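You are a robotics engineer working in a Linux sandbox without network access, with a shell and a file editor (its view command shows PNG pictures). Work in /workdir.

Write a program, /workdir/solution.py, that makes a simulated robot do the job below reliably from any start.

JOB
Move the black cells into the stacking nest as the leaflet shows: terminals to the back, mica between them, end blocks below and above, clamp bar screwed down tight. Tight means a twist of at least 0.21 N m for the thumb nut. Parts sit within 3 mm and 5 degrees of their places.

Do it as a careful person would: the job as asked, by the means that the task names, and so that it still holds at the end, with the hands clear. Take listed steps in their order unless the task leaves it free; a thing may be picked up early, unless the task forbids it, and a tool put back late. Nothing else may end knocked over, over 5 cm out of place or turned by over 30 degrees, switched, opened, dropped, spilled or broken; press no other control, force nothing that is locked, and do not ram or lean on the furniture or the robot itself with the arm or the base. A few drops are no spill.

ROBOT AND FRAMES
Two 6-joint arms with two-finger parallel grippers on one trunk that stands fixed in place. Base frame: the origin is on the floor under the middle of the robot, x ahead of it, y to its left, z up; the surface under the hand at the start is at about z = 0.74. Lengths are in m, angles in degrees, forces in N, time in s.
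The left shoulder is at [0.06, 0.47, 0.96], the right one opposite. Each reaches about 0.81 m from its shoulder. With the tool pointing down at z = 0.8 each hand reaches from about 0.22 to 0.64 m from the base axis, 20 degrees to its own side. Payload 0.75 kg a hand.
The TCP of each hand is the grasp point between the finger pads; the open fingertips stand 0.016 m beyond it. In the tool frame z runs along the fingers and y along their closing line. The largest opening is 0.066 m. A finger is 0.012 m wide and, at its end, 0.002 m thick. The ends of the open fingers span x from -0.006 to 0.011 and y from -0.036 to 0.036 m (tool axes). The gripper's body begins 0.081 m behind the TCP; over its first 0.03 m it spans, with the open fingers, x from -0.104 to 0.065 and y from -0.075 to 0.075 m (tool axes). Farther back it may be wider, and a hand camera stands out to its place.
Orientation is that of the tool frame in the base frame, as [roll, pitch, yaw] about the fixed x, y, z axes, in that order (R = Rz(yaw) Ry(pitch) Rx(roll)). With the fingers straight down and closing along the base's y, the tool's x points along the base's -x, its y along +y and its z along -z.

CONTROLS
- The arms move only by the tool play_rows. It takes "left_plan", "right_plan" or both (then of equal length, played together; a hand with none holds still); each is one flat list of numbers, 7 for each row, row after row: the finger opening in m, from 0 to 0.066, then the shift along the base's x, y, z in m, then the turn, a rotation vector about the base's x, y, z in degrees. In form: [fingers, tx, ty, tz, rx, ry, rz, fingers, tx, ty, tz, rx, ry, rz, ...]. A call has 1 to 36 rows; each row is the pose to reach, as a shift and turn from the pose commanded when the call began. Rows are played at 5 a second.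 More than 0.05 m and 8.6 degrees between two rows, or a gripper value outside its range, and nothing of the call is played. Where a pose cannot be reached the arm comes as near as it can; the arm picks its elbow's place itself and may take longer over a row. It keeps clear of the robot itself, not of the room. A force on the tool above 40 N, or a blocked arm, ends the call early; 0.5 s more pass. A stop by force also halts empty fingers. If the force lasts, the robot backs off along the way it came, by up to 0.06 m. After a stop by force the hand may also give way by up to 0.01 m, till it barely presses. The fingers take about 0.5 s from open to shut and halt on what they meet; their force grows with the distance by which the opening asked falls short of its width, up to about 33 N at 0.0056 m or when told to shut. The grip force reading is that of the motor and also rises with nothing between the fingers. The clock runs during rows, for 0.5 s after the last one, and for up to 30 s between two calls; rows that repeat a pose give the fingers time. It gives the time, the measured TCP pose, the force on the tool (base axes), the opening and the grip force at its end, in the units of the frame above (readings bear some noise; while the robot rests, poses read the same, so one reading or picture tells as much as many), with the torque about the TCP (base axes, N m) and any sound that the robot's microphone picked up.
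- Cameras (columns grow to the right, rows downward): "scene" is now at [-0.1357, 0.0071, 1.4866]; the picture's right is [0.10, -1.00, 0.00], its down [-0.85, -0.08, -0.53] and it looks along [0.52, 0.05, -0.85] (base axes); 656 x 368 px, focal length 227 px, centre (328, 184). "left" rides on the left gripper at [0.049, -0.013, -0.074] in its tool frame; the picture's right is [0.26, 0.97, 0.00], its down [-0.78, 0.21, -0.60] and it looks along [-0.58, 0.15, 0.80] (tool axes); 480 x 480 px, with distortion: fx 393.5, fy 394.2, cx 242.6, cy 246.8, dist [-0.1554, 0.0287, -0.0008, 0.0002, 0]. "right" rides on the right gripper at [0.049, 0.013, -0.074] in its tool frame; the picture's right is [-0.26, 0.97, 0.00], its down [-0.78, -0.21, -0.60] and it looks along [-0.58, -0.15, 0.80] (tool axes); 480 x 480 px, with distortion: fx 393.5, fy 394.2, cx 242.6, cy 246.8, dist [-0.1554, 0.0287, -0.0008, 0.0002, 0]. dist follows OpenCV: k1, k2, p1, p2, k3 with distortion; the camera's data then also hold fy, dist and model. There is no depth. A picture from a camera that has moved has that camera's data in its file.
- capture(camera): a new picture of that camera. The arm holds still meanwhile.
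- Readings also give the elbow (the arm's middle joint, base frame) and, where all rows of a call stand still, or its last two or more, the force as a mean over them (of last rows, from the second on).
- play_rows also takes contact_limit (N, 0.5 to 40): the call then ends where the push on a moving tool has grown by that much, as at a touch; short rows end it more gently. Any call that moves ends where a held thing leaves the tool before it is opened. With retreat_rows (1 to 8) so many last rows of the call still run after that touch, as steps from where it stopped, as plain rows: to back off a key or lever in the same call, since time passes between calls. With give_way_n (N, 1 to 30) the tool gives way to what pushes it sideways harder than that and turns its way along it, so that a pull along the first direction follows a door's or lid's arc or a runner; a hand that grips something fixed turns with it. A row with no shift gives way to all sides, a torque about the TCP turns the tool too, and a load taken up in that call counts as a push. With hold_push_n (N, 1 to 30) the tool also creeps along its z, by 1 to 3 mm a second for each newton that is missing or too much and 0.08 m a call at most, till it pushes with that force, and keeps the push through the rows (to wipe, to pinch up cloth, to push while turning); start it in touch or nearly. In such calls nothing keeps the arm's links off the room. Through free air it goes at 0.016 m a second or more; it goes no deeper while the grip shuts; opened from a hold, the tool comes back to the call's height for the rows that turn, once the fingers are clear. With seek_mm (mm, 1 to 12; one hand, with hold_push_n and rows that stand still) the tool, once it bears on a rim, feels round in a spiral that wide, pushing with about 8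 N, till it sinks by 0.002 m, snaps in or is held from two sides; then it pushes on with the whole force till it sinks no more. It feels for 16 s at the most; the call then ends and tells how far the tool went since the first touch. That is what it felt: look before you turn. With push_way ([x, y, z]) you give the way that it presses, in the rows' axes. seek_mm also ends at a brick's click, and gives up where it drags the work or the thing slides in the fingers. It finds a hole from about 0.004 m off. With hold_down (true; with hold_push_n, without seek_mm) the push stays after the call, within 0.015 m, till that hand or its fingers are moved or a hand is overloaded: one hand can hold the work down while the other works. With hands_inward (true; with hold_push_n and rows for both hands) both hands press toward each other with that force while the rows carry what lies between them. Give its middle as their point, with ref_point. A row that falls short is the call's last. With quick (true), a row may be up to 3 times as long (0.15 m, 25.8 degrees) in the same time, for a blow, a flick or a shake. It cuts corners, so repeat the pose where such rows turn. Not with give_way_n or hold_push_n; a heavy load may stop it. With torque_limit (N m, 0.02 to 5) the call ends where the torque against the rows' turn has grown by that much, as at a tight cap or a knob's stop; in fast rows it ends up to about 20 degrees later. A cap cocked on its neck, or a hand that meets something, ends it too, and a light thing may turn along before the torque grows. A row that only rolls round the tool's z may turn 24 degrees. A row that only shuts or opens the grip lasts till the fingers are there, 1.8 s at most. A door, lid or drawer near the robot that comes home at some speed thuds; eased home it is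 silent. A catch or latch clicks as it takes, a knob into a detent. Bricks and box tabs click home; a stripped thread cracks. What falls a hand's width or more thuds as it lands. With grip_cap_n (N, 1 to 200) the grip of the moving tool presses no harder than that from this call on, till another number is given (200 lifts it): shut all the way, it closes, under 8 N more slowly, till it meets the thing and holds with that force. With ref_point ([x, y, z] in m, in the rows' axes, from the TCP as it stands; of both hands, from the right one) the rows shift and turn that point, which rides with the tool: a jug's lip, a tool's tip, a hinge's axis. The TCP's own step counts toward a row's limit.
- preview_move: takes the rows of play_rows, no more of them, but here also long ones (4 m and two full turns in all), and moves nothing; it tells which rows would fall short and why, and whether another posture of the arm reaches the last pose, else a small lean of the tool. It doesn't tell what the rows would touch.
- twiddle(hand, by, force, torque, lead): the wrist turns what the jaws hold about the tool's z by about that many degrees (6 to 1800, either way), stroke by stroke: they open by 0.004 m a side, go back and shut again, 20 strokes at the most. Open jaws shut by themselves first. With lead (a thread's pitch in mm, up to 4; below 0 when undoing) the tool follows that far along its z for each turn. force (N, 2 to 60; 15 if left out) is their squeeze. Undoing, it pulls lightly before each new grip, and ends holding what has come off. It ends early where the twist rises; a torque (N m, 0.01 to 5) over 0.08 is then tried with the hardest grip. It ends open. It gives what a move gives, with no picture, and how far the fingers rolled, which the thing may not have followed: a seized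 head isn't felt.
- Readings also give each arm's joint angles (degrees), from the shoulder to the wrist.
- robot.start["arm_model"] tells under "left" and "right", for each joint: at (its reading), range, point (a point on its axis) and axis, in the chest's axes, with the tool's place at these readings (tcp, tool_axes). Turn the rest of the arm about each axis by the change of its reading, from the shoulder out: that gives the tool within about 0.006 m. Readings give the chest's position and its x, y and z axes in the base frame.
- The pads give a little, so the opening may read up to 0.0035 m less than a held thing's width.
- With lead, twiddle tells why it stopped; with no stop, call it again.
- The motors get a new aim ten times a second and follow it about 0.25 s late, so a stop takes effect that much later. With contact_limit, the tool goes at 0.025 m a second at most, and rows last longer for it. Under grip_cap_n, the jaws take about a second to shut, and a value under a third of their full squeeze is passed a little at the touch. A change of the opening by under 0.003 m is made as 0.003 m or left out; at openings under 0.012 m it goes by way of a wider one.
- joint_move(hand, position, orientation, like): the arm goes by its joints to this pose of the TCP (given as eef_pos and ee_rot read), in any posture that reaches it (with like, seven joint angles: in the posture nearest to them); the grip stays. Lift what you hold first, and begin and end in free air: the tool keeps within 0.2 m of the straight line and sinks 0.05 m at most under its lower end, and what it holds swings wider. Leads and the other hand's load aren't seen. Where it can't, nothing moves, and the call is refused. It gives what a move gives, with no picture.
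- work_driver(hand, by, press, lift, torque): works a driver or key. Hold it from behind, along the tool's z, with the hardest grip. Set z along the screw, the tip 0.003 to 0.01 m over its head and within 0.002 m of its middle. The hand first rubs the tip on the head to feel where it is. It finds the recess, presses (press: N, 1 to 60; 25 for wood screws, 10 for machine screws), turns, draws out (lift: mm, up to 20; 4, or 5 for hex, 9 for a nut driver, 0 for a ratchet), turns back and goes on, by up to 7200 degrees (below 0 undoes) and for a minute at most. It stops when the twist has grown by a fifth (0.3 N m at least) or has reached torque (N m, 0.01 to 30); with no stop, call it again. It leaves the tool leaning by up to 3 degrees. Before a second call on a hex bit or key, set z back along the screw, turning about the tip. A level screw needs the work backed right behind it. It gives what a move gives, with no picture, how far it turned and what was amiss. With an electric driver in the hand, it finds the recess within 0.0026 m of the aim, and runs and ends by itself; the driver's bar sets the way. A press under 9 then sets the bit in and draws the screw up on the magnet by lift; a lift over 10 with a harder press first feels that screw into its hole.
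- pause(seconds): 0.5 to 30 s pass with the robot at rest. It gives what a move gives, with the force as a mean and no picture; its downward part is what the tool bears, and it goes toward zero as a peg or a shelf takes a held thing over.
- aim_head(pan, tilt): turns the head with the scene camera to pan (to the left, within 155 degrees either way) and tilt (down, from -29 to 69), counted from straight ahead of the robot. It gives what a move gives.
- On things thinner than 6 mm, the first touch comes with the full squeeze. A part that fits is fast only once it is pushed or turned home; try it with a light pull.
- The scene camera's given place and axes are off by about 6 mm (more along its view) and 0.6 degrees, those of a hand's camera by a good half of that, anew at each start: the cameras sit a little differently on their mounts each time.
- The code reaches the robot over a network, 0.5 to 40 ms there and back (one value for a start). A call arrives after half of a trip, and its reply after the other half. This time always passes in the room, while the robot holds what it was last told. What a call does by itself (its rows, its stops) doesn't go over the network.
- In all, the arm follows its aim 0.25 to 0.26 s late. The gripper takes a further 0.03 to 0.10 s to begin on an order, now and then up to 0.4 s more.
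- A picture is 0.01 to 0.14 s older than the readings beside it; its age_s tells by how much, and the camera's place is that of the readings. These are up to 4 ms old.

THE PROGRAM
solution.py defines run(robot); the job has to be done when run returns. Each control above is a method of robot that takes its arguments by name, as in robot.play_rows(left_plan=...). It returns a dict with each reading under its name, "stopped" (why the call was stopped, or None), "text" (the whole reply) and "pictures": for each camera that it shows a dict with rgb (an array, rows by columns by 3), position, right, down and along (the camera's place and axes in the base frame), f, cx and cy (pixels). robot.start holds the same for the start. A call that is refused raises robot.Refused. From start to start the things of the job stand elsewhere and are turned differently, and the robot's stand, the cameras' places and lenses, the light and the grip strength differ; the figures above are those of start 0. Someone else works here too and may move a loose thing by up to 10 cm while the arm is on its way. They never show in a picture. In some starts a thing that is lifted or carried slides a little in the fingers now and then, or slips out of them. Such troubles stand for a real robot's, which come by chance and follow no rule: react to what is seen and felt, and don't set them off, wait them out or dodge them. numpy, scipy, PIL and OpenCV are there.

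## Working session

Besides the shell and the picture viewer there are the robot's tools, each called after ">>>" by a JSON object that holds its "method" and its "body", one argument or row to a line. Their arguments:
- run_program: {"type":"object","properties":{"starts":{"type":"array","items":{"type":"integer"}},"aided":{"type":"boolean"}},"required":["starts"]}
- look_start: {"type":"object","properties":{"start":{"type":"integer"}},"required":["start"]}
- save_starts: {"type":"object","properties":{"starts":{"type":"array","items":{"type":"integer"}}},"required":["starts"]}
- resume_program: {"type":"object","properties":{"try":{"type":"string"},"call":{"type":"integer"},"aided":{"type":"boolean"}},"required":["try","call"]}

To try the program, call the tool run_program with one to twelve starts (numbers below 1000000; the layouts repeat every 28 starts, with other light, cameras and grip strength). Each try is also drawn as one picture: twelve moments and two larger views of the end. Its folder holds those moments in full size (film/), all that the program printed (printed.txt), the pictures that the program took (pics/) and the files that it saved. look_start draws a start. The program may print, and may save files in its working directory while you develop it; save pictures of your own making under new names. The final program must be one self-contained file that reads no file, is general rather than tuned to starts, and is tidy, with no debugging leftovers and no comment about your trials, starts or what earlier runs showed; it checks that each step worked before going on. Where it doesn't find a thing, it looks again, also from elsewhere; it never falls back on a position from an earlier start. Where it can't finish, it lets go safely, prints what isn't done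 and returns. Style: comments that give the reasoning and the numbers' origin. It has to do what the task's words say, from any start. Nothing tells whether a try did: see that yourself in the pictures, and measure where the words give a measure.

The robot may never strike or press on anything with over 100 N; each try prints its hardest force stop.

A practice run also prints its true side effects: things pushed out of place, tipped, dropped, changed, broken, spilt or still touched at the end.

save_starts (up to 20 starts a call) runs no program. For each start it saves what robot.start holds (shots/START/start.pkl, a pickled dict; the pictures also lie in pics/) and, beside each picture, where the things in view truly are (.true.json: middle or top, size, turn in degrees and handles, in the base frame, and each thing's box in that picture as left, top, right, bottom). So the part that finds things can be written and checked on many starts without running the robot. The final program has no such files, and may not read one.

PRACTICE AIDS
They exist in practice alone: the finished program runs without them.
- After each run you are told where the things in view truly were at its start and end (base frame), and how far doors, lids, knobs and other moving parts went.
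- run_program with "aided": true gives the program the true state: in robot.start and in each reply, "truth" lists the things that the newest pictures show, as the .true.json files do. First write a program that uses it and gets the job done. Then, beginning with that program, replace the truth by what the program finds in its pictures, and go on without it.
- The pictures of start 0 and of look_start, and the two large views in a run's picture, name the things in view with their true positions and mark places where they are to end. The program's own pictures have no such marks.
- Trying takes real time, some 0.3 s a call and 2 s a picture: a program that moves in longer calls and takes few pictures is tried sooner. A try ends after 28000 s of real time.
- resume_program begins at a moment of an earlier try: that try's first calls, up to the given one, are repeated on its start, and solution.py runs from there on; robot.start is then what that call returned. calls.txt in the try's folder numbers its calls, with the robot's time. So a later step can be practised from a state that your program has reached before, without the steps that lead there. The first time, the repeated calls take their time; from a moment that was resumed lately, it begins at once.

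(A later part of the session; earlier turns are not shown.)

```bash
cd /workdir && wc -l src/*.py && cat t9.py && cat ex34.py && cat build.sh
```

```text
    83 src/a_head.py
   347 src/b_vision.py
    60 src/c_shapes.py
   148 src/d_reach.py
   167 src/e_arm.py
   222 src/f_bench.py
   202 src/g_find.py
   262 src/g_plan.py
   199 src/h_handle.py
    93 src/i_screw.py
   125 src/j_job.py
  1908 total
from dev import *
for ck in ('runs/039_start71/ck459.pkl','runs/039_start87/ck524.pkl','runs/039_start87/ck777.pkl'):
    B=restore(Replay(None),ck)
    part=B.loose('block')[0]; print(rel(B,part.T))
    t0=time.time(); plan=Plan(B,'block',next_seat(B,'block')); c=plan.choose([part],B.arms); print(c[0], c[3] is not None and describe(np.eye(4),c[3]), time.time()-t0)
    t0=time.time(); c,p,a,touch,way,T=plan.towing([part]); print(c,a.name,describe(np.eye(4),touch),way*1000,rel(B,T),a.angles(part.T@touch), time.time()-t0)
_R = {1098.8: '030_start57/ck473', 1185.3: '030_start82/ck575', 1016.0: '030_start62/ck555'}
_restore = restore
def restore(robot, path):
    t = min(_R, key=lambda t: abs(t - robot.start['t'])); say('resume', _R[t], robot.start['t'])
    return _restore(robot, f'/workdir/runs/{_R[t]}.pkl')
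RESUME = True
_once = []
def STOP(B):
    nuts = [p for p in B.parts if p.kind == 'nut']
    if all(p.tight for p in nuts) and not _once:
        _once.append(1); first = max(nuts, key=lambda p: p.T[1, 3]); first.tight = False; say('RETIGHTEN')
    return False
Bench.__init__ = lambda s, r: None
_twist, _k = twist, [0]
class Enough(Exception): pass
def twist(arm, path, twists=None):
    _k[0] += 1
    def yaw():
        r = arm.robot.capture(camera=arm.name); TT = r['truth']; TT = TT['things'] if isinstance(TT, dict) else TT
        return [t['yaw'] for t in TT if t['name'] == 'thumb nut' and t['centre'][2] > 0.85]
    if _k[0] < 17: return _twist(arm, path, twists)
    P = np.vstack([arm.q, path])
    def regrip(i):
        arm.fingers(NUT_JAWS, 2)
        j = np.linalg.norm(P - arm.q, axis=1).argmin()
        arm.follow(P[np.linspace(j, i, abs(i - j) + 1).astype(int)])
        arm.settle(arm.links(P[i])[0][0], spread([1.2, 1.2, 2.2], 2), pace=0.5)
        arm.fingers(0.0, 3)
    def go(i, j, per_row, tag, **kw):
        g = apply(arm.tool, TIP); sg = int(j > i)
        n = int(np.ceil(abs(j - i) * 6 / per_row)); goals = np.array([np.interp(np.linspace(i, j, n + 1)[1:], np.arange(len(P)), c) for c in P.T]).T
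        aims = [q - arm.lag(q, (q > p).astype(int)) for p, q in zip(np.vstack([P[int(i)], goals]), goals)]; aims.append(aims[-1])
        start = forward(arm.shoulder, arm.aim)[0][0]
        rows = [np.r_[0, between(start, T) / spread(1000, 1)] for T in forward(arm.shoulder, np.array(aims))[0]]
        arm.note(arm.robot.play_rows(**{arm.name + '_plan': np.ravel(rows).tolist()}, quick=per_row > 7.5, **kw)); arm.aim = aims[-1]
        f = force(arm)[:70]
        if arm.reply['stopped']: arm.anchor(np.full(6, -1))
        say('GO', tag, i, j, per_row, kw, yaw(), f, (apply(arm.tool, TIP) - g) * 1000)
    def reset():
        for _ in range(4):
            regrip(12); go(12, 5, 6, 'undo')
            if yaw()[0] > -120: break
    go(0, 11, 6, 'approach')
    for i0 in (1, 9):
        for L in (0.03, 0.06, 0.09, 0.12, 0.15, 0.18, 0.21, 0.24, 0.27, 0.31):
            regrip(i0); go(i0, i0 + 5.5, 1, 'limit', torque_limit=L)
        if i0 == 1: reset()
    arm.fingers(NUT_JAWS, 2); raise Enough
_run = run
def run(robot):
    try: _run(robot)
    except Enough: pass
#!/bin/bash
cd /workdir; cat src/[a-z]_*.py debug.py "$@" > solution.py; python3 -m py_compile solution.py
```

```bash
cd /workdir && cat src/g_plan.py
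```

```text
# ---------------------------------------------------------------------------
# Planning: which arm takes which part how, and whether it has to lay it down on
# the way, for the other arm or for a better grip. Each choice has a cost; one
# more lift costs LIFT, and what can't be done costs infinitely much.
# ---------------------------------------------------------------------------
LIFT = 1.2
HOVER = 30 * MM                         # the hand comes straight down from this far above
PRESS = 4 * MM                          # a finger aimed this far into a part presses on it with some 10 N
TURNS = {"cell": [0], "mica": [0, 180], "block": [0, 180], "bar": [0, 180], "nut": range(0, 360, 15)}
LEANS = range(-57, 58, 3)
FALL = 56 * MM                          # the most that a slab is left to slide down between the guides
# A slab's greatest tilt about its long axis, at the guides' rim and low down. A thick slab gets
# wider as it tilts: a block then catches on the rim, and a cell wedges from 9 degrees on.
MOST_TILT = {"cell": (4, 6), "block": (4, 10), "mica": (14, 14)}
DEPTH = {"cell": -4 * MM, "block": -4 * MM, "mica": -4 * MM, "bar": -2 * MM, "nut": 0.0}   # of the finger ends


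def jaws_for(kind):
    """The opening that passes a part's sides; a cell's terminals stand out by 4 mm."""
    return min(0.066, SIZE[kind][0] + 16 * MM)


def make_grips(kind, yaws, leans, alongs, tilts=(0,), skews=(0,), rises=(0,)):
    """Poses of the tool in a part's frame, and their costs.

    A lean about the closing line keeps the pads flat on the part's sides; tilt and skew don't."""
    yaw, lean, along, tilt, skew, rise = np.array(list(itertools.product(yaws, leans, alongs, tilts, skews, rises)), float).T
    down = np.array([[0, 1, 0], [1, 0, 0], [0, 0, -1.0]])
    R = turns("z", skew) @ turns("y", tilt) @ turns("z", yaw) @ turns("x", -lean) @ down
    depth = DEPTH[kind] + rise * MM - SIZE[kind][0] / 2 * np.tan(np.radians(abs(tilt)))
    weight = 0.1 if kind == "mica" else 0.6             # a heavy part held off its middle may swing down
    cost = weight * (along / 50) ** 2 + 0.3 * (lean / 45) ** 2 + 0.3 * abs(tilt) + 0.15 * abs(skew) * (kind != "nut")
    across = 2 * MM * (abs(along) > 15) * (kind == "cell")     # over a terminal a cell's middle is that much farther back
    return poses(np.c_[across, along * MM, depth] - R @ TIP, R), cost


def squared(grips):
    """The grips that come out of these when the pads have turned the part square to them."""
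    R = grips[:, :3, :3]
    axis = np.cross(R[:, :, 1], np.c_[np.sign(R[:, 0, 1]), np.zeros((len(R), 2))])
    R = Rotation.from_rotvec(axis / np.sinc(np.arcsin(np.linalg.norm(axis, axis=1)) / np.pi)[:, None]).as_matrix() @ R
    return poses(grips[:, :3, 3] + (grips[:, :3, :3] - R) @ TIP, R)


def grips_for(kind, awkward=False):
    if kind == "nut":
        if awkward:
            return make_grips(kind, (0, 180), LEANS, [0], (-8, -4, 0, 4, 8), range(0, 180, 4), (0, 3.5))
        return make_grips(kind, (0, 180), LEANS, [0], [0], range(0, 180, 6))
    if awkward:                         # at a skew of more than 20 degrees the leaning fingers no longer pass a slab's sides
        return make_grips(kind, (0, 180), range(-60, 61, 5), range(-60, 61, 15), range(-20, 21, 5), np.linspace(-20, 20, 7))
    return make_grips(kind, (0, 180), LEANS, range(-60, 61, 6))


def tip_corners(opening):
    return np.array([(x * MM, s * opening / 2, TIP[2], 1) for s in (-1, 1) for x in (-1, 4, 9)]).T


def strain(bench, arm, T, obstacles, opening):
    """The cost of tool poses: it rises as the elbow gets straight or the room gets tight."""
    q = arm.angles(T)
    cost = np.full(len(q), np.inf)
    left = 0.5 if arm.held else 1.0     # a grip never comes out quite as planned, so it may use up half of the margins
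    some = np.flatnonzero(((q > LOWEST + left * SPARE) & (q < HIGHEST - left * SPARE)).all(1))
    for chunk in np.array_split(some, len(some) // 1000 + 1):
        if len(chunk):
            room = bench.room(arm, q[chunk], obstacles, opening, far=10 * MM)
            short = np.maximum([(10 * MM - room) / (7 * MM), (32 - q[chunk, 2]) / 15, (q[chunk, 1] - 73) / 8], 0)
            cost[chunk] = np.where(room > left * 2.5 * MM, (short ** 2).sum(0), np.inf)
    return cost


def reach_for(bench, arm, part, T, grips):
    """The costs of holding a part that lies at T by these grips, and the tool's poses.

    Where the finger ends would meet what is under them, the tool stays that much higher."""
    tools, cost = T @ grips, np.full(len(grips), np.inf)
    some = np.flatnonzero(arm.angles(tools)[:, 2] > LOWEST[2])
    if not len(some):
        return cost, tools
    obstacles, opening = bench.obstacles(part), jaws_for(part.kind)
    ends = (tools[some] @ np.c_[tip_corners(opening + 3 * MM), tip_corners(part.size[0])])[:, :3].transpose(0, 2, 1)
    lift = np.maximum((obstacles.widened(3 * MM).top(ends) - ends[..., 2]).max(1), 0)
    tools[some, 2, 3] += lift
    # How far the higher finger reaches down the part's side.
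    heights = (inv(T) @ tools[some] @ tip_corners(part.size[0]))[:, 2].reshape(-1, 2, 3)
    bite = part.size[2] / 2 - (0.75 * heights.min(2) + 0.25 * heights.max(2)).max(1)
    firm = (bite > 1.5 * MM) | (part is arm.held)
    some, bite = some[firm], bite[firm]
    enough = min(8 * MM, part.size[2] + 2 * MM)
    cost[some] = 3 * np.maximum(1 - bite / enough, 0) ** 2 + np.maximum(
        *(strain(bench, arm, raised(tools[some], h), obstacles, opening) for h in (0, HOVER)))
    return cost, tools


class Plan:
    """The ways by which a part gets to its seat, the pose in which it is to end."""

    def __init__(self, bench, kind, seat):
        self.bench, self.kind, self.seat = bench, kind, seat
        self.grips, self.effort = grips_for(kind)
        self.direct, self.spot_costs = {}, {}
        for arm in bench.arms:
            # A grip comes out some millimetres and degrees off, so its neighbours' costs count too.
            cost = self.to_seat(arm, self.grips)[0]
            worst = maximum_filter(cost.reshape(2, len(LEANS), -1), (1, 3, 3)).ravel()
            self.direct[arm] = 0.5 * cost + 0.5 * np.minimum(worst, cost + 2 * LIFT)

    def to_seat(self, arm, grips):
        """For each grip: the cost of lowering the part to its seat, its angles on the way, and the height where it is let go.

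        Where the arm doesn't reach all the way down, a slab goes between the guides at a slant, which leans the hand
        toward its shoulder: tilted, or sloping along its length. It slides down the last bit."""
        best, angles, falls = np.full(len(grips), np.inf), np.zeros((len(grips), 5)), np.zeros(len(grips))
        slopes, shares = ((0, 8, 16), (0, 0.5, 1)) if len(grips) > 1 else (range(-8, 17, 4), (0, 0.25, 0.5, 0.75, 1))
        slants = [(-share * MOST_TILT[self.kind][0], -arm.side * high, -share * MOST_TILT[self.kind][1], -arm.side * low)
                  for share in shares for low, high in itertools.combinations_with_replacement(slopes, 2) if self.kind in STACK]
        for group in ([(0, 0, 0, 0)], slants):
            ways = np.array([(*slant, yaw) for slant in group for yaw in TURNS[self.kind]], float).reshape(-1, 5)
            n, way = np.divmod(np.arange(len(grips) * len(ways)), max(len(ways), 1))
            cost, fall = self.lowering(arm, grips[n], ways[way], best[n])
            for k in np.argsort(cost)[:np.isfinite(cost).sum()][::-1]:
                best[n[k]], angles[n[k]], falls[n[k]] = cost[k], ways[way[k]], fall[k]
        return best, angles, falls

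    def over_seat(self, angles, height):
        """The part's poses at a height over its seat, for rows of tilt and slope at the rim, the same low down, and yaw."""
        angles = np.atleast_2d(angles)
        share = np.clip(1 + (self.seat[2, 3] + height - BENCH_Z - GUIDE_TOP) / (55 * MM), 0, 1)
        tilt, slope = (share * angles[:, :2] + (1 - share) * angles[:, 2:4]).T
        # The lower end of a sloping slab comes in first; it keeps farther from its guides, as it is out of the camera's sight.
        return self.seat @ poses(np.outer(share * slope, (0, 0.15 * MM, 0)) + (0, 0, height),
                                 turns("x", slope) @ turns("y", tilt) @ turns("z", angles[:, 4]))

    def lowering(self, arm, grips, angles, bound):
        """The cost, where it is under the bound, and the part's last height, for rows of a grip and the part's angles."""
        size, slab = SIZE[self.kind], self.kind in STACK
        obstacles, opening = self.bench.obstacles(*self.bench.loose()), size[0] + 10 * MM
        # Where the camera looks flatter than 30 degrees, the part hides the nest from it.
        sight = (self.over_seat(angles, 1.0) @ grips @ arm.mount)[:, 2, 2]
        awkward = (np.clip((np.degrees(np.arccos(-sight)) - 60) / 14, 0, 1.4) ** 2
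                   + abs(angles[:, :4]) @ (0.03, 0.02, 0.03 + 8 * size[2], 0.04) + 0.3 * angles[:, :4].any(1))
        best, worst, falls = np.full(len(grips), np.inf), np.zeros(len(grips)), np.zeros(len(grips))
        some, most = np.flatnonzero(awkward < bound), FALL * slab
        entry = self.bench.T[2, 3] + (GUIDE_TOP if slab else STUD_TOP) + size[2] / 2 + 10 * MM - self.seat[2, 3]
        for height in np.r_[np.arange(entry, most + 5 * MM, -12 * MM), np.arange(most, -MM, -4 * MM)] + MM:
            if not len(some):
                break
            T = self.over_seat(angles[some], height)
            ends = inv(self.seat) @ T @ grips[some] @ tip_corners(size[0])
            lift, squeeze = np.zeros((2, len(some)))
            if slab:                    # corners and finger ends stay above the layer beneath, the fingers between the guides
                lowest = np.minimum(height - abs(T[:, 2, :3]) @ size / 2, ends[:, 2].min(1))
                lift, room = np.maximum(MM - size[2] / 2 - lowest, 0), GUIDE_Y - abs(ends[:, 1]).max(1)
                squeeze = np.where(room > 4 * MM, np.maximum((12 * MM - room) / (6 * MM), 0) ** 2, np.inf)
            T[:, 2, 3] += lift
            # A hand that rubs on a guide is worse than some more millimetres of sliding.
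            worst[some] = np.maximum(worst[some], 2.5 * strain(self.bench, arm, T @ grips[some], obstacles, opening) + squeeze)
            fall = (height + lift - MM) / (25 * MM)
            cost = worst[some] + awkward[some] + fall + fall ** 2
            better = (cost < np.minimum(best, bound)[some]) & (height < most + 2 * MM)
            best[some[better]], falls[some[better]] = cost[better], (height + lift)[better]
            some = some[(worst[some] + awkward[some] < np.minimum(best, bound)[some]) & (lift < MM / 10)]
        return best, falls

    def spots(self, part):
        """Free places to lay the part down, and the costs from there on."""
        if part not in self.spot_costs:
            places = [(-110, y, 0) for y in (-50, 0, 40)] + [(-185, y, 0) for y in range(-120, 301, 30)]
            if self.kind != "nut":
                places += [(x, y, 16) for x, y in POCKETS] + [(x, y, 10) for x in range(-140, 61, 40) for y in (-195, -210, -385)]
            places = [(self.bench.T @ shift(*np.array(place) * MM), None) for place in places]
            if self.kind in STACK:      # the clamp bar lies where both hands reach; it makes a stand, though a narrow one
                places += [(upright(bar.T) @ shift(0, y * MM, bar.size[2] / 2), bar) for y in (-80, -40, 0, 36)
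                           for bar in self.bench.loose("bar") if bar.T[2, 2] > 0.999 and bar.T[2, 3] < BENCH_Z + 10 * MM]
            self.spot_costs[part] = []
            for T, stand in places:
                T = raised(T, part.size[2] / 2)
                if gaps(T, part.boxes, self.bench.obstacles(part, stand, fixed=False))[0] < (22 if self.kind == "nut" else 7) * MM:
                    continue
                for yaw in (0, 180) if self.kind == "cell" else (0,):
                    costs = [np.inf]
                    for arm, direct in self.direct.items():
                        some = np.flatnonzero(np.isfinite(direct))
                        some = some[np.argsort(direct[some] + self.effort[some])[:300]]
                        if len(some):
                            there = reach_for(self.bench, arm, part, T @ turn("z", yaw), self.grips[some])[0]
                            costs.append((there + direct[some] + self.effort[some]).min())
                    if np.isfinite(min(costs)):
                        cost = LIFT + min(costs) + (stand is not None)
                        self.spot_costs[part] += [(cost, T @ turn("z", yaw + t)) for t in TURNS[self.kind]]
            self.spot_costs[part].sort(key=lambda spot: spot[0])
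        return self.spot_costs[part]

    def to_spot(self, arm, part, grips):
        """For each grip: the cost of the way through the best place to lay the part down, and the tool's pose there."""
        best, tools = np.full(len(grips), np.inf), np.tile(np.eye(4), (len(grips), 1, 1))
        for onward, T in self.spots(part):
            some = np.flatnonzero(best > onward + 0.3)
            if len(some):
                cost, there = reach_for(self.bench, arm, part, T, grips[some])
                better = cost + onward < best[some]
                best[some[better]], tools[some[better]] = cost[better] + onward, there[better]
        return best, tools

    def choose(self, parts, arms, near=None):
        """The cheapest way to begin: (cost, part, arm, grip).

        Detours and awkward grips are only looked at where nothing cheaper is left. near: the tool's pose, if it is there already."""
        best = (np.inf, None, None, None)
        for least, awkward, detour in ((0, False, False), (LIFT + 0.3, False, True), (LIFT + 1.5, True, True)):
            for part, arm in itertools.product(parts, arms):
                if best[0] < least:
                    return best
                grips, effort = grips_for(self.kind, True) if awkward else (self.grips, self.effort)
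                cost, tools = reach_for(self.bench, arm, part, part.T, grips)
                cost += effort
                for other, tried in part.tried:     # what hasn't led to the seat before is the less likely to do so now
                    cost += 1.5 * (other == arm.name) * (abs(grips - tried)[:, :3] < (0.12, 0.12, 0.12, 10 * MM)).all((1, 2))
                if near is not None:
                    cost += 2 * np.linalg.norm(tools[:, :3, :3] - near[:3, :3], axis=(1, 2))
                if detour:
                    cost[np.argsort(cost)[200:]] = np.inf
                    some = np.flatnonzero(np.isfinite(cost))
                    if len(some):
                        held = grips[some] if self.kind == "nut" else squared(grips[some])
                        cost[some] += np.minimum(self.to_spot(arm, part, held)[0], self.to_seat(arm, held)[0])
                else:
                    cost += self.direct[arm]
                if cost.min() < best[0]:
                    best = (cost.min(), part, arm, grips[cost.argmin()])
        return best

    def towing(self, parts):
        """The best way to drag one of these parts into reach: (cost, part, arm, the tool's pose on it, the tool's shift, its last pose).

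        The shut fingers press on its nearer end; the other end trails behind, so that the part also turns toward the arm."""
        best = (np.inf, None, None, None, None, None)
        for part, arm in itertools.product(parts, self.bench.arms):
            obstacles = self.bench.obstacles(part)
            end = np.sign(apply(inv(part.T), arm.shoulder)[1]) * part.size[1]
            ends = [(0, 0.33 * end, part.size[2] / 2), (0, -0.5 * end, 0)]
            point = apply(part.T, ends[0])
            lean, roll = np.array(list(itertools.product(range(0, 56, 5), (0, 180)))).T
            R = turns("z", bearing(point - arm.shoulder)) @ turns("y", 180 - lean) @ turns("z", roll)
            tools = poses(point - R @ TIP, R)
            ease = np.maximum(*(strain(self.bench, arm, raised(tools, h), obstacles, 0.0) for h in (-PRESS, HOVER)))
            for way in range(0, 360, 15) if np.isfinite(ease).any() else ():
                T, step = part.T, turn("z", way)[:3, 0] * 10 * MM
                for n in range(1, 13):
                    head, tail = apply(T, ends)
                    T = pose(step) @ about(head, turn("z", bearing(head + step - tail) - bearing(head - tail))) @ T
                    if gaps(raised(T, 3 * MM), part.boxes.widened(min(n, 5) * MM), obstacles)[0] < 0:
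                        break
                    if n % 3 == 0:
                        cost = (np.maximum(ease, strain(self.bench, arm, pose(n * step) @ tools, obstacles, 0.0)) + 0.05 * n
                                + (reach_for(self.bench, arm, part, T, self.grips)[0] + self.effort).min())
                        if cost.min() < best[0]:
                            best = (cost.min(), part, arm, inv(part.T) @ tools[cost.argmin()], n * step, T)
        return best
```

```bash
cd /workdir && cat src/h_handle.py
```

```text
# ---------------------------------------------------------------------------
# Handling: taking a part, setting it into its seat, laying it down.
# ---------------------------------------------------------------------------
def off(arm, goal):
    """How far the tool is from a pose, in mm and degrees."""
    return abs(between(arm.tool, goal) / spread(1, 1))


def check(stopped, doing):
    if stopped:
        raise Trouble(f"stopped while {doing}: {stopped}")


def come_over(bench, arm, goal, opening=None):
    """Bring the tool to a pose in free air, to about a millimetre sideways."""
    if (off(arm, goal) > (15, 15, 25, 10, 10, 10)).any():
        bench.travel(arm, goal, opening)
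    else:
        check(arm.settle(goal, spread([0.7, 0.7, 3.5], [0.8, 0.8, 0.5]), opening=opening), "taking aim")


def tow(bench, plan, parts):
    """Drag one of these parts, which no grip reaches, nearer with the finger ends."""
    _, part, arm, touch, way, T = plan.towing(parts)
    if part is None:
        raise Trouble(f"no {plan.kind} is within reach")
    bench.use(arm)
    say('tow', _, describe(np.eye(4), touch), way * 1000, rel(bench, part.T), rel(bench, T))  # DEV
    for height in (HOVER, 15 * MM):
        come_over(bench, arm, raised(part.T @ touch, height), 0.0)
        bench.look(arm, part, unsure=height == HOVER)
        if part.share < 0.45:
            raise Trouble(f"a {part.kind} isn't where it was")
    pressed = raised(part.T @ touch, -PRESS)
    for goal in (pressed, pose(way) @ pressed):
        check(arm.follow(arm.line(goal, pressed), pace=0.4, free=False), f"dragging the {part.kind}")
        say('towed', u(between(goal, arm.tool)), force(arm))  # DEV
    part.T, part.sd = T, ROUGHLY
    check(bench.rise(arm, 40 * MM), "leaving a part")
    if not look_closely(bench, part):
        raise Trouble(f"the {part.kind} hasn't followed the fingers")
    say('lies', rel(bench, part.T))  # DEV


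def take(bench, plan, parts):
    """Take the handiest of these parts and lift it. Returns the arm."""
    _, part, arm, grip = plan.choose(parts, bench.arms)
    if part is None:
        tow(bench, plan, parts)
        _, part, arm, grip = plan.choose(parts, bench.arms)
        if part is None:
            raise Trouble(f"the {plan.kind} is still out of reach")
    bench.use(arm)
    opening, height = jaws_for(part.kind), HOVER
    tool = reach_for(bench, arm, part, part.T, grip[None])[1][0]
    for n in range(7):
        come_over(bench, arm, raised(tool, height), opening)
        bench.look(arm, part, unsure=n == 0)
        moved = [other for other in bench.loose() if other is part and part.share < 0.45 or other.seen > 60 and other.share < 0.15]
        if moved:
            raise Trouble(f"a {moved[0].kind} isn't where it was")
        cost, (tool,) = reach_for(bench, arm, part, part.T, grip[None])
        if n == 0 or not np.isfinite(cost[0]):
            _, _, _, grip = plan.choose([part], [arm], near=arm.tool)
            if grip is None:
                raise Trouble(f"the {part.kind} can't be taken as it lies")
            tool = reach_for(bench, arm, part, part.T, grip[None])[1][0]
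        say('take', part.kind, arm.name, describe(part.T, tool), 'off', off(arm, tool))  # DEV
        if n and (off(arm, tool) < (1.2 + 0.2 * n, 2.5, 40, 2, 2, 2)).all():
            break
        height = 20 * MM
    part.tried.append((arm.name, grip))
    # Where the finger ends have to go down to what the part lies on, they are to touch it.
    touch = tool[2, 3] - (part.T @ grip)[2, 3] > 0.5 * MM
    goal = raised(tool, -1.5 * MM * touch)
    for n in range(7):                  # each move ends a little differently, the more so the farther the arm is stretched
        check(arm.move(goal, pace=0.5, free=not touch), f"reaching for the {part.kind}")
        if (off(arm, tool) < np.multiply((2.5, 2.5, 1.2 if touch else 2.0, 2, 2, 2), max(1, n / 2))).all():
            break
    say('at grip', u(between(tool, arm.tool)), 'touch', touch, force(arm))  # DEV
    if off(arm, tool)[2] > 5:
        raise Trouble(f"the fingers didn't get down beside the {part.kind}")
    arm.fingers(0.0, 4)
    say('opening', arm.opening, arm.reply[arm.name + '_grip_force'])  # DEV
    if not -4 * MM < arm.opening - part.size[0] < 13 * MM:
        raise Trouble(f"the fingers didn't get the {part.kind}")
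    if part.kind == "nut":              # it is round: its x is taken to run along the closing line
        part.T = part.T @ turn("z", heading(arm.tool @ turn("z", 90)) - heading(part.T))
    arm.held, part.taken_at = part, arm.tool
    part.T = inv(arm.tool) @ part.T
    check(bench.rise(arm, 35 * MM), f"lifting the {part.kind}")
    look_at_held(bench, arm, unsure=True)
    return arm


def holds(arm):
    return arm.held is not None and arm.opening > arm.held.size[0] - 5 * MM


def look_at_held(bench, arm, unsure=False):
    """Measure the part in the hand: it may have slid."""
    part = arm.held
    bench.look(arm, part, unsure)
    say('held', describe(np.eye(4), inv(part.T)), 'at', rel(bench, arm.tool @ part.T), arm.opening)  # DEV
    if not holds(arm):
        raise Trouble(f"the {part.kind} has slipped out")


def let_go(bench, arm, T, sd, clear):
    """Open the fingers, see that the part lies about at T, and rise to the height clear."""
    part = arm.held
    arm.fingers(min(0.066, arm.opening + 10 * MM), 3)
    arm.held, part.T, part.sd = None, T, sd
    check(bench.rise(arm, 12 * MM), "leaving a part")
    bench.look(arm, part)
    say('rests', rel(bench, part.T), round(part.share, 2))  # DEV
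    check(bench.rise(arm, max(clear - arm.tool[2, 3], 15 * MM)), "leaving a part")


def lower(arm, way, led=False):
    """Lower the tool slowly along a row of poses, or till something bears it. After nine of them the way is corrected.

    led: guides or studs hold the part, so the tool stays where they have put it sideways."""
    for _ in range(len(way) // 9 + 3):
        above = arm.tool[2, 3] - way[:, 2, 3]
        ahead = shift(*(arm.tool - way[abs(above).argmin()])[:2, 3] * led) @ way[above > 2.5 * MM][:9]
        # The joints' friction reads up to 5 N here, rubbing on the guides as much again.
        if not len(ahead) or arm.follow(arm.angles(ahead), pace=0.4, free=False) or arm.borne > 13:
            break
        say('  lower', u(between(ahead[-1], arm.tool)), force(arm))  # DEV


def lay_down(bench, plan, arm):
    """Lay the held part where it is best taken anew, else where it came from."""
    part = arm.held
    cost, (tool,) = plan.to_spot(arm, part, inv(part.T)[None])
    T = (tool if np.isfinite(cost[0]) else part.taken_at) @ part.T
    say('lay', part.kind, rel(bench, T), cost)  # DEV
    for n in range(4):
        come_over(bench, arm, raised(T @ inv(part.T), 12 * MM if n else HOVER))
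        look_at_held(bench, arm)
        if (off(arm, T @ inv(part.T)) < (2, 2, 40, 2, 2, 1.5)).all():
            break
    lower(arm, T[None] @ inv(part.T))
    say('laid', rel(bench, arm.tool @ part.T), force(arm))  # DEV
    let_go(bench, arm, bench.resting(part, arm.tool @ part.T), ROUGHLY, 0)


def set_in(bench, plan, arm, tries):
    """Lower the held part to its seat and let go. Where the grip won't do for that, the part stays in the hand.

    The more tries there have been, the more readily a poor grip is put up with."""
    part, slab = arm.held, plan.kind in STACK
    rim = bench.T[2, 3] + (GUIDE_TOP if slab else STUD_TOP)
    corners = np.array(list(itertools.product((-0.5, 0.5), (-0.5, 0.5), (-0.5,)))) * part.size
    # The guides' flare takes up 3 mm; the holes of bar and nuts have less than 1 mm to spare.
    within = (1.2, 1.2, 0.7) if slab else (0.6, 0.6, 0.35 if plan.kind == "bar" else 180)
    planned, catches = None, 0
    for n in range(12):
        if planned is None or (abs(between(planned, inv(part.T)) / spread(2.5, 2)) > 1).any():
            planned = inv(part.T)
            (cost,), (angles,), (fall,) = plan.to_seat(arm, planned[None])
            # Jaws that stay wider than the part (a cell's terminals aside) hold it by its corners, askew.
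            cost += 4 * (part.kind != "cell" and arm.opening > part.size[0] + 0.6 * MM)
            say('to seat', round(cost, 1), angles, 'fall', round(fall * 1000))  # DEV
            if cost == np.inf or cost > LIFT + 1 and cost > plan.to_spot(arm, part, planned[None])[0][0] + 1 + tries:
                return
            entry = plan.over_seat(angles, 1.0)[0]
            entry = raised(entry, rim - apply(entry, corners)[:, 2].min())
        come_over(bench, arm, raised(entry, (6 if n else 14) * MM) @ inv(part.T))
        look_at_held(bench, arm)
        error = abs(between(arm.tool @ part.T, entry) / spread(1, 1))
        if n == 0 or (error[[0, 1, 5]] > np.multiply(within, 1 + 0.15 * n)).any() or error[3:5].max() > 2:
            continue
        # First just past the rim: a part that catches there only turns in the fingers, and a corner stays up.
        grip, top = inv(part.T), entry[2, 3] - plan.seat[2, 3]
        way = np.concatenate([plan.over_seat(angles, h) for h in np.linspace(top, fall, int((top - fall) / (5 * MM)) + 2)])
        depths = rim - (way[:, 2, :3] @ corners.T).max(1) - way[:, 2, 3]
        inside = min(np.searchsorted(depths, (12 if slab else 5) * MM), len(way) - 1)
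        lower(arm, way[:inside + 1] @ grip)
        look_at_held(bench, arm)
        T = arm.tool @ part.T
        say('entered', round(1000 * (rim - apply(T, corners)[:, 2].max())), round(1000 * depths[inside]), u(between(way[inside], T)))  # DEV
        if rim - apply(T, corners)[:, 2].max() > 0.35 * depths[inside] and abs(T - way[inside])[:2, 3].max() < 5 * MM:
            lower(arm, way[inside:] @ grip, led=True)
            if arm.tool[2, 3] < (way[-1] @ grip)[2, 3] + (15 if slab else 8) * MM:
                break
        say('caught')  # DEV
        check(arm.move(raised(arm.tool, rim + 8 * MM - apply(arm.tool @ part.T, corners)[:, 2].min()), pace=0.5, free=False),
              "backing out")
        catches += 1
        if catches == 4:                # a new grip is likelier to help than a fifth try
            return
    else:
        return
    say('release', rel(bench, arm.tool @ part.T), force(arm), 'room', bench.room(arm, arm.q, bench.obstacles(), arm.opening) * 1000, arm.q)  # DEV
    let_go(bench, arm, plan.seat @ turn("z", angles[4]), spread([1, 1, 3], [2, 2, 1]), bench.T[2, 3] + 0.2)
```

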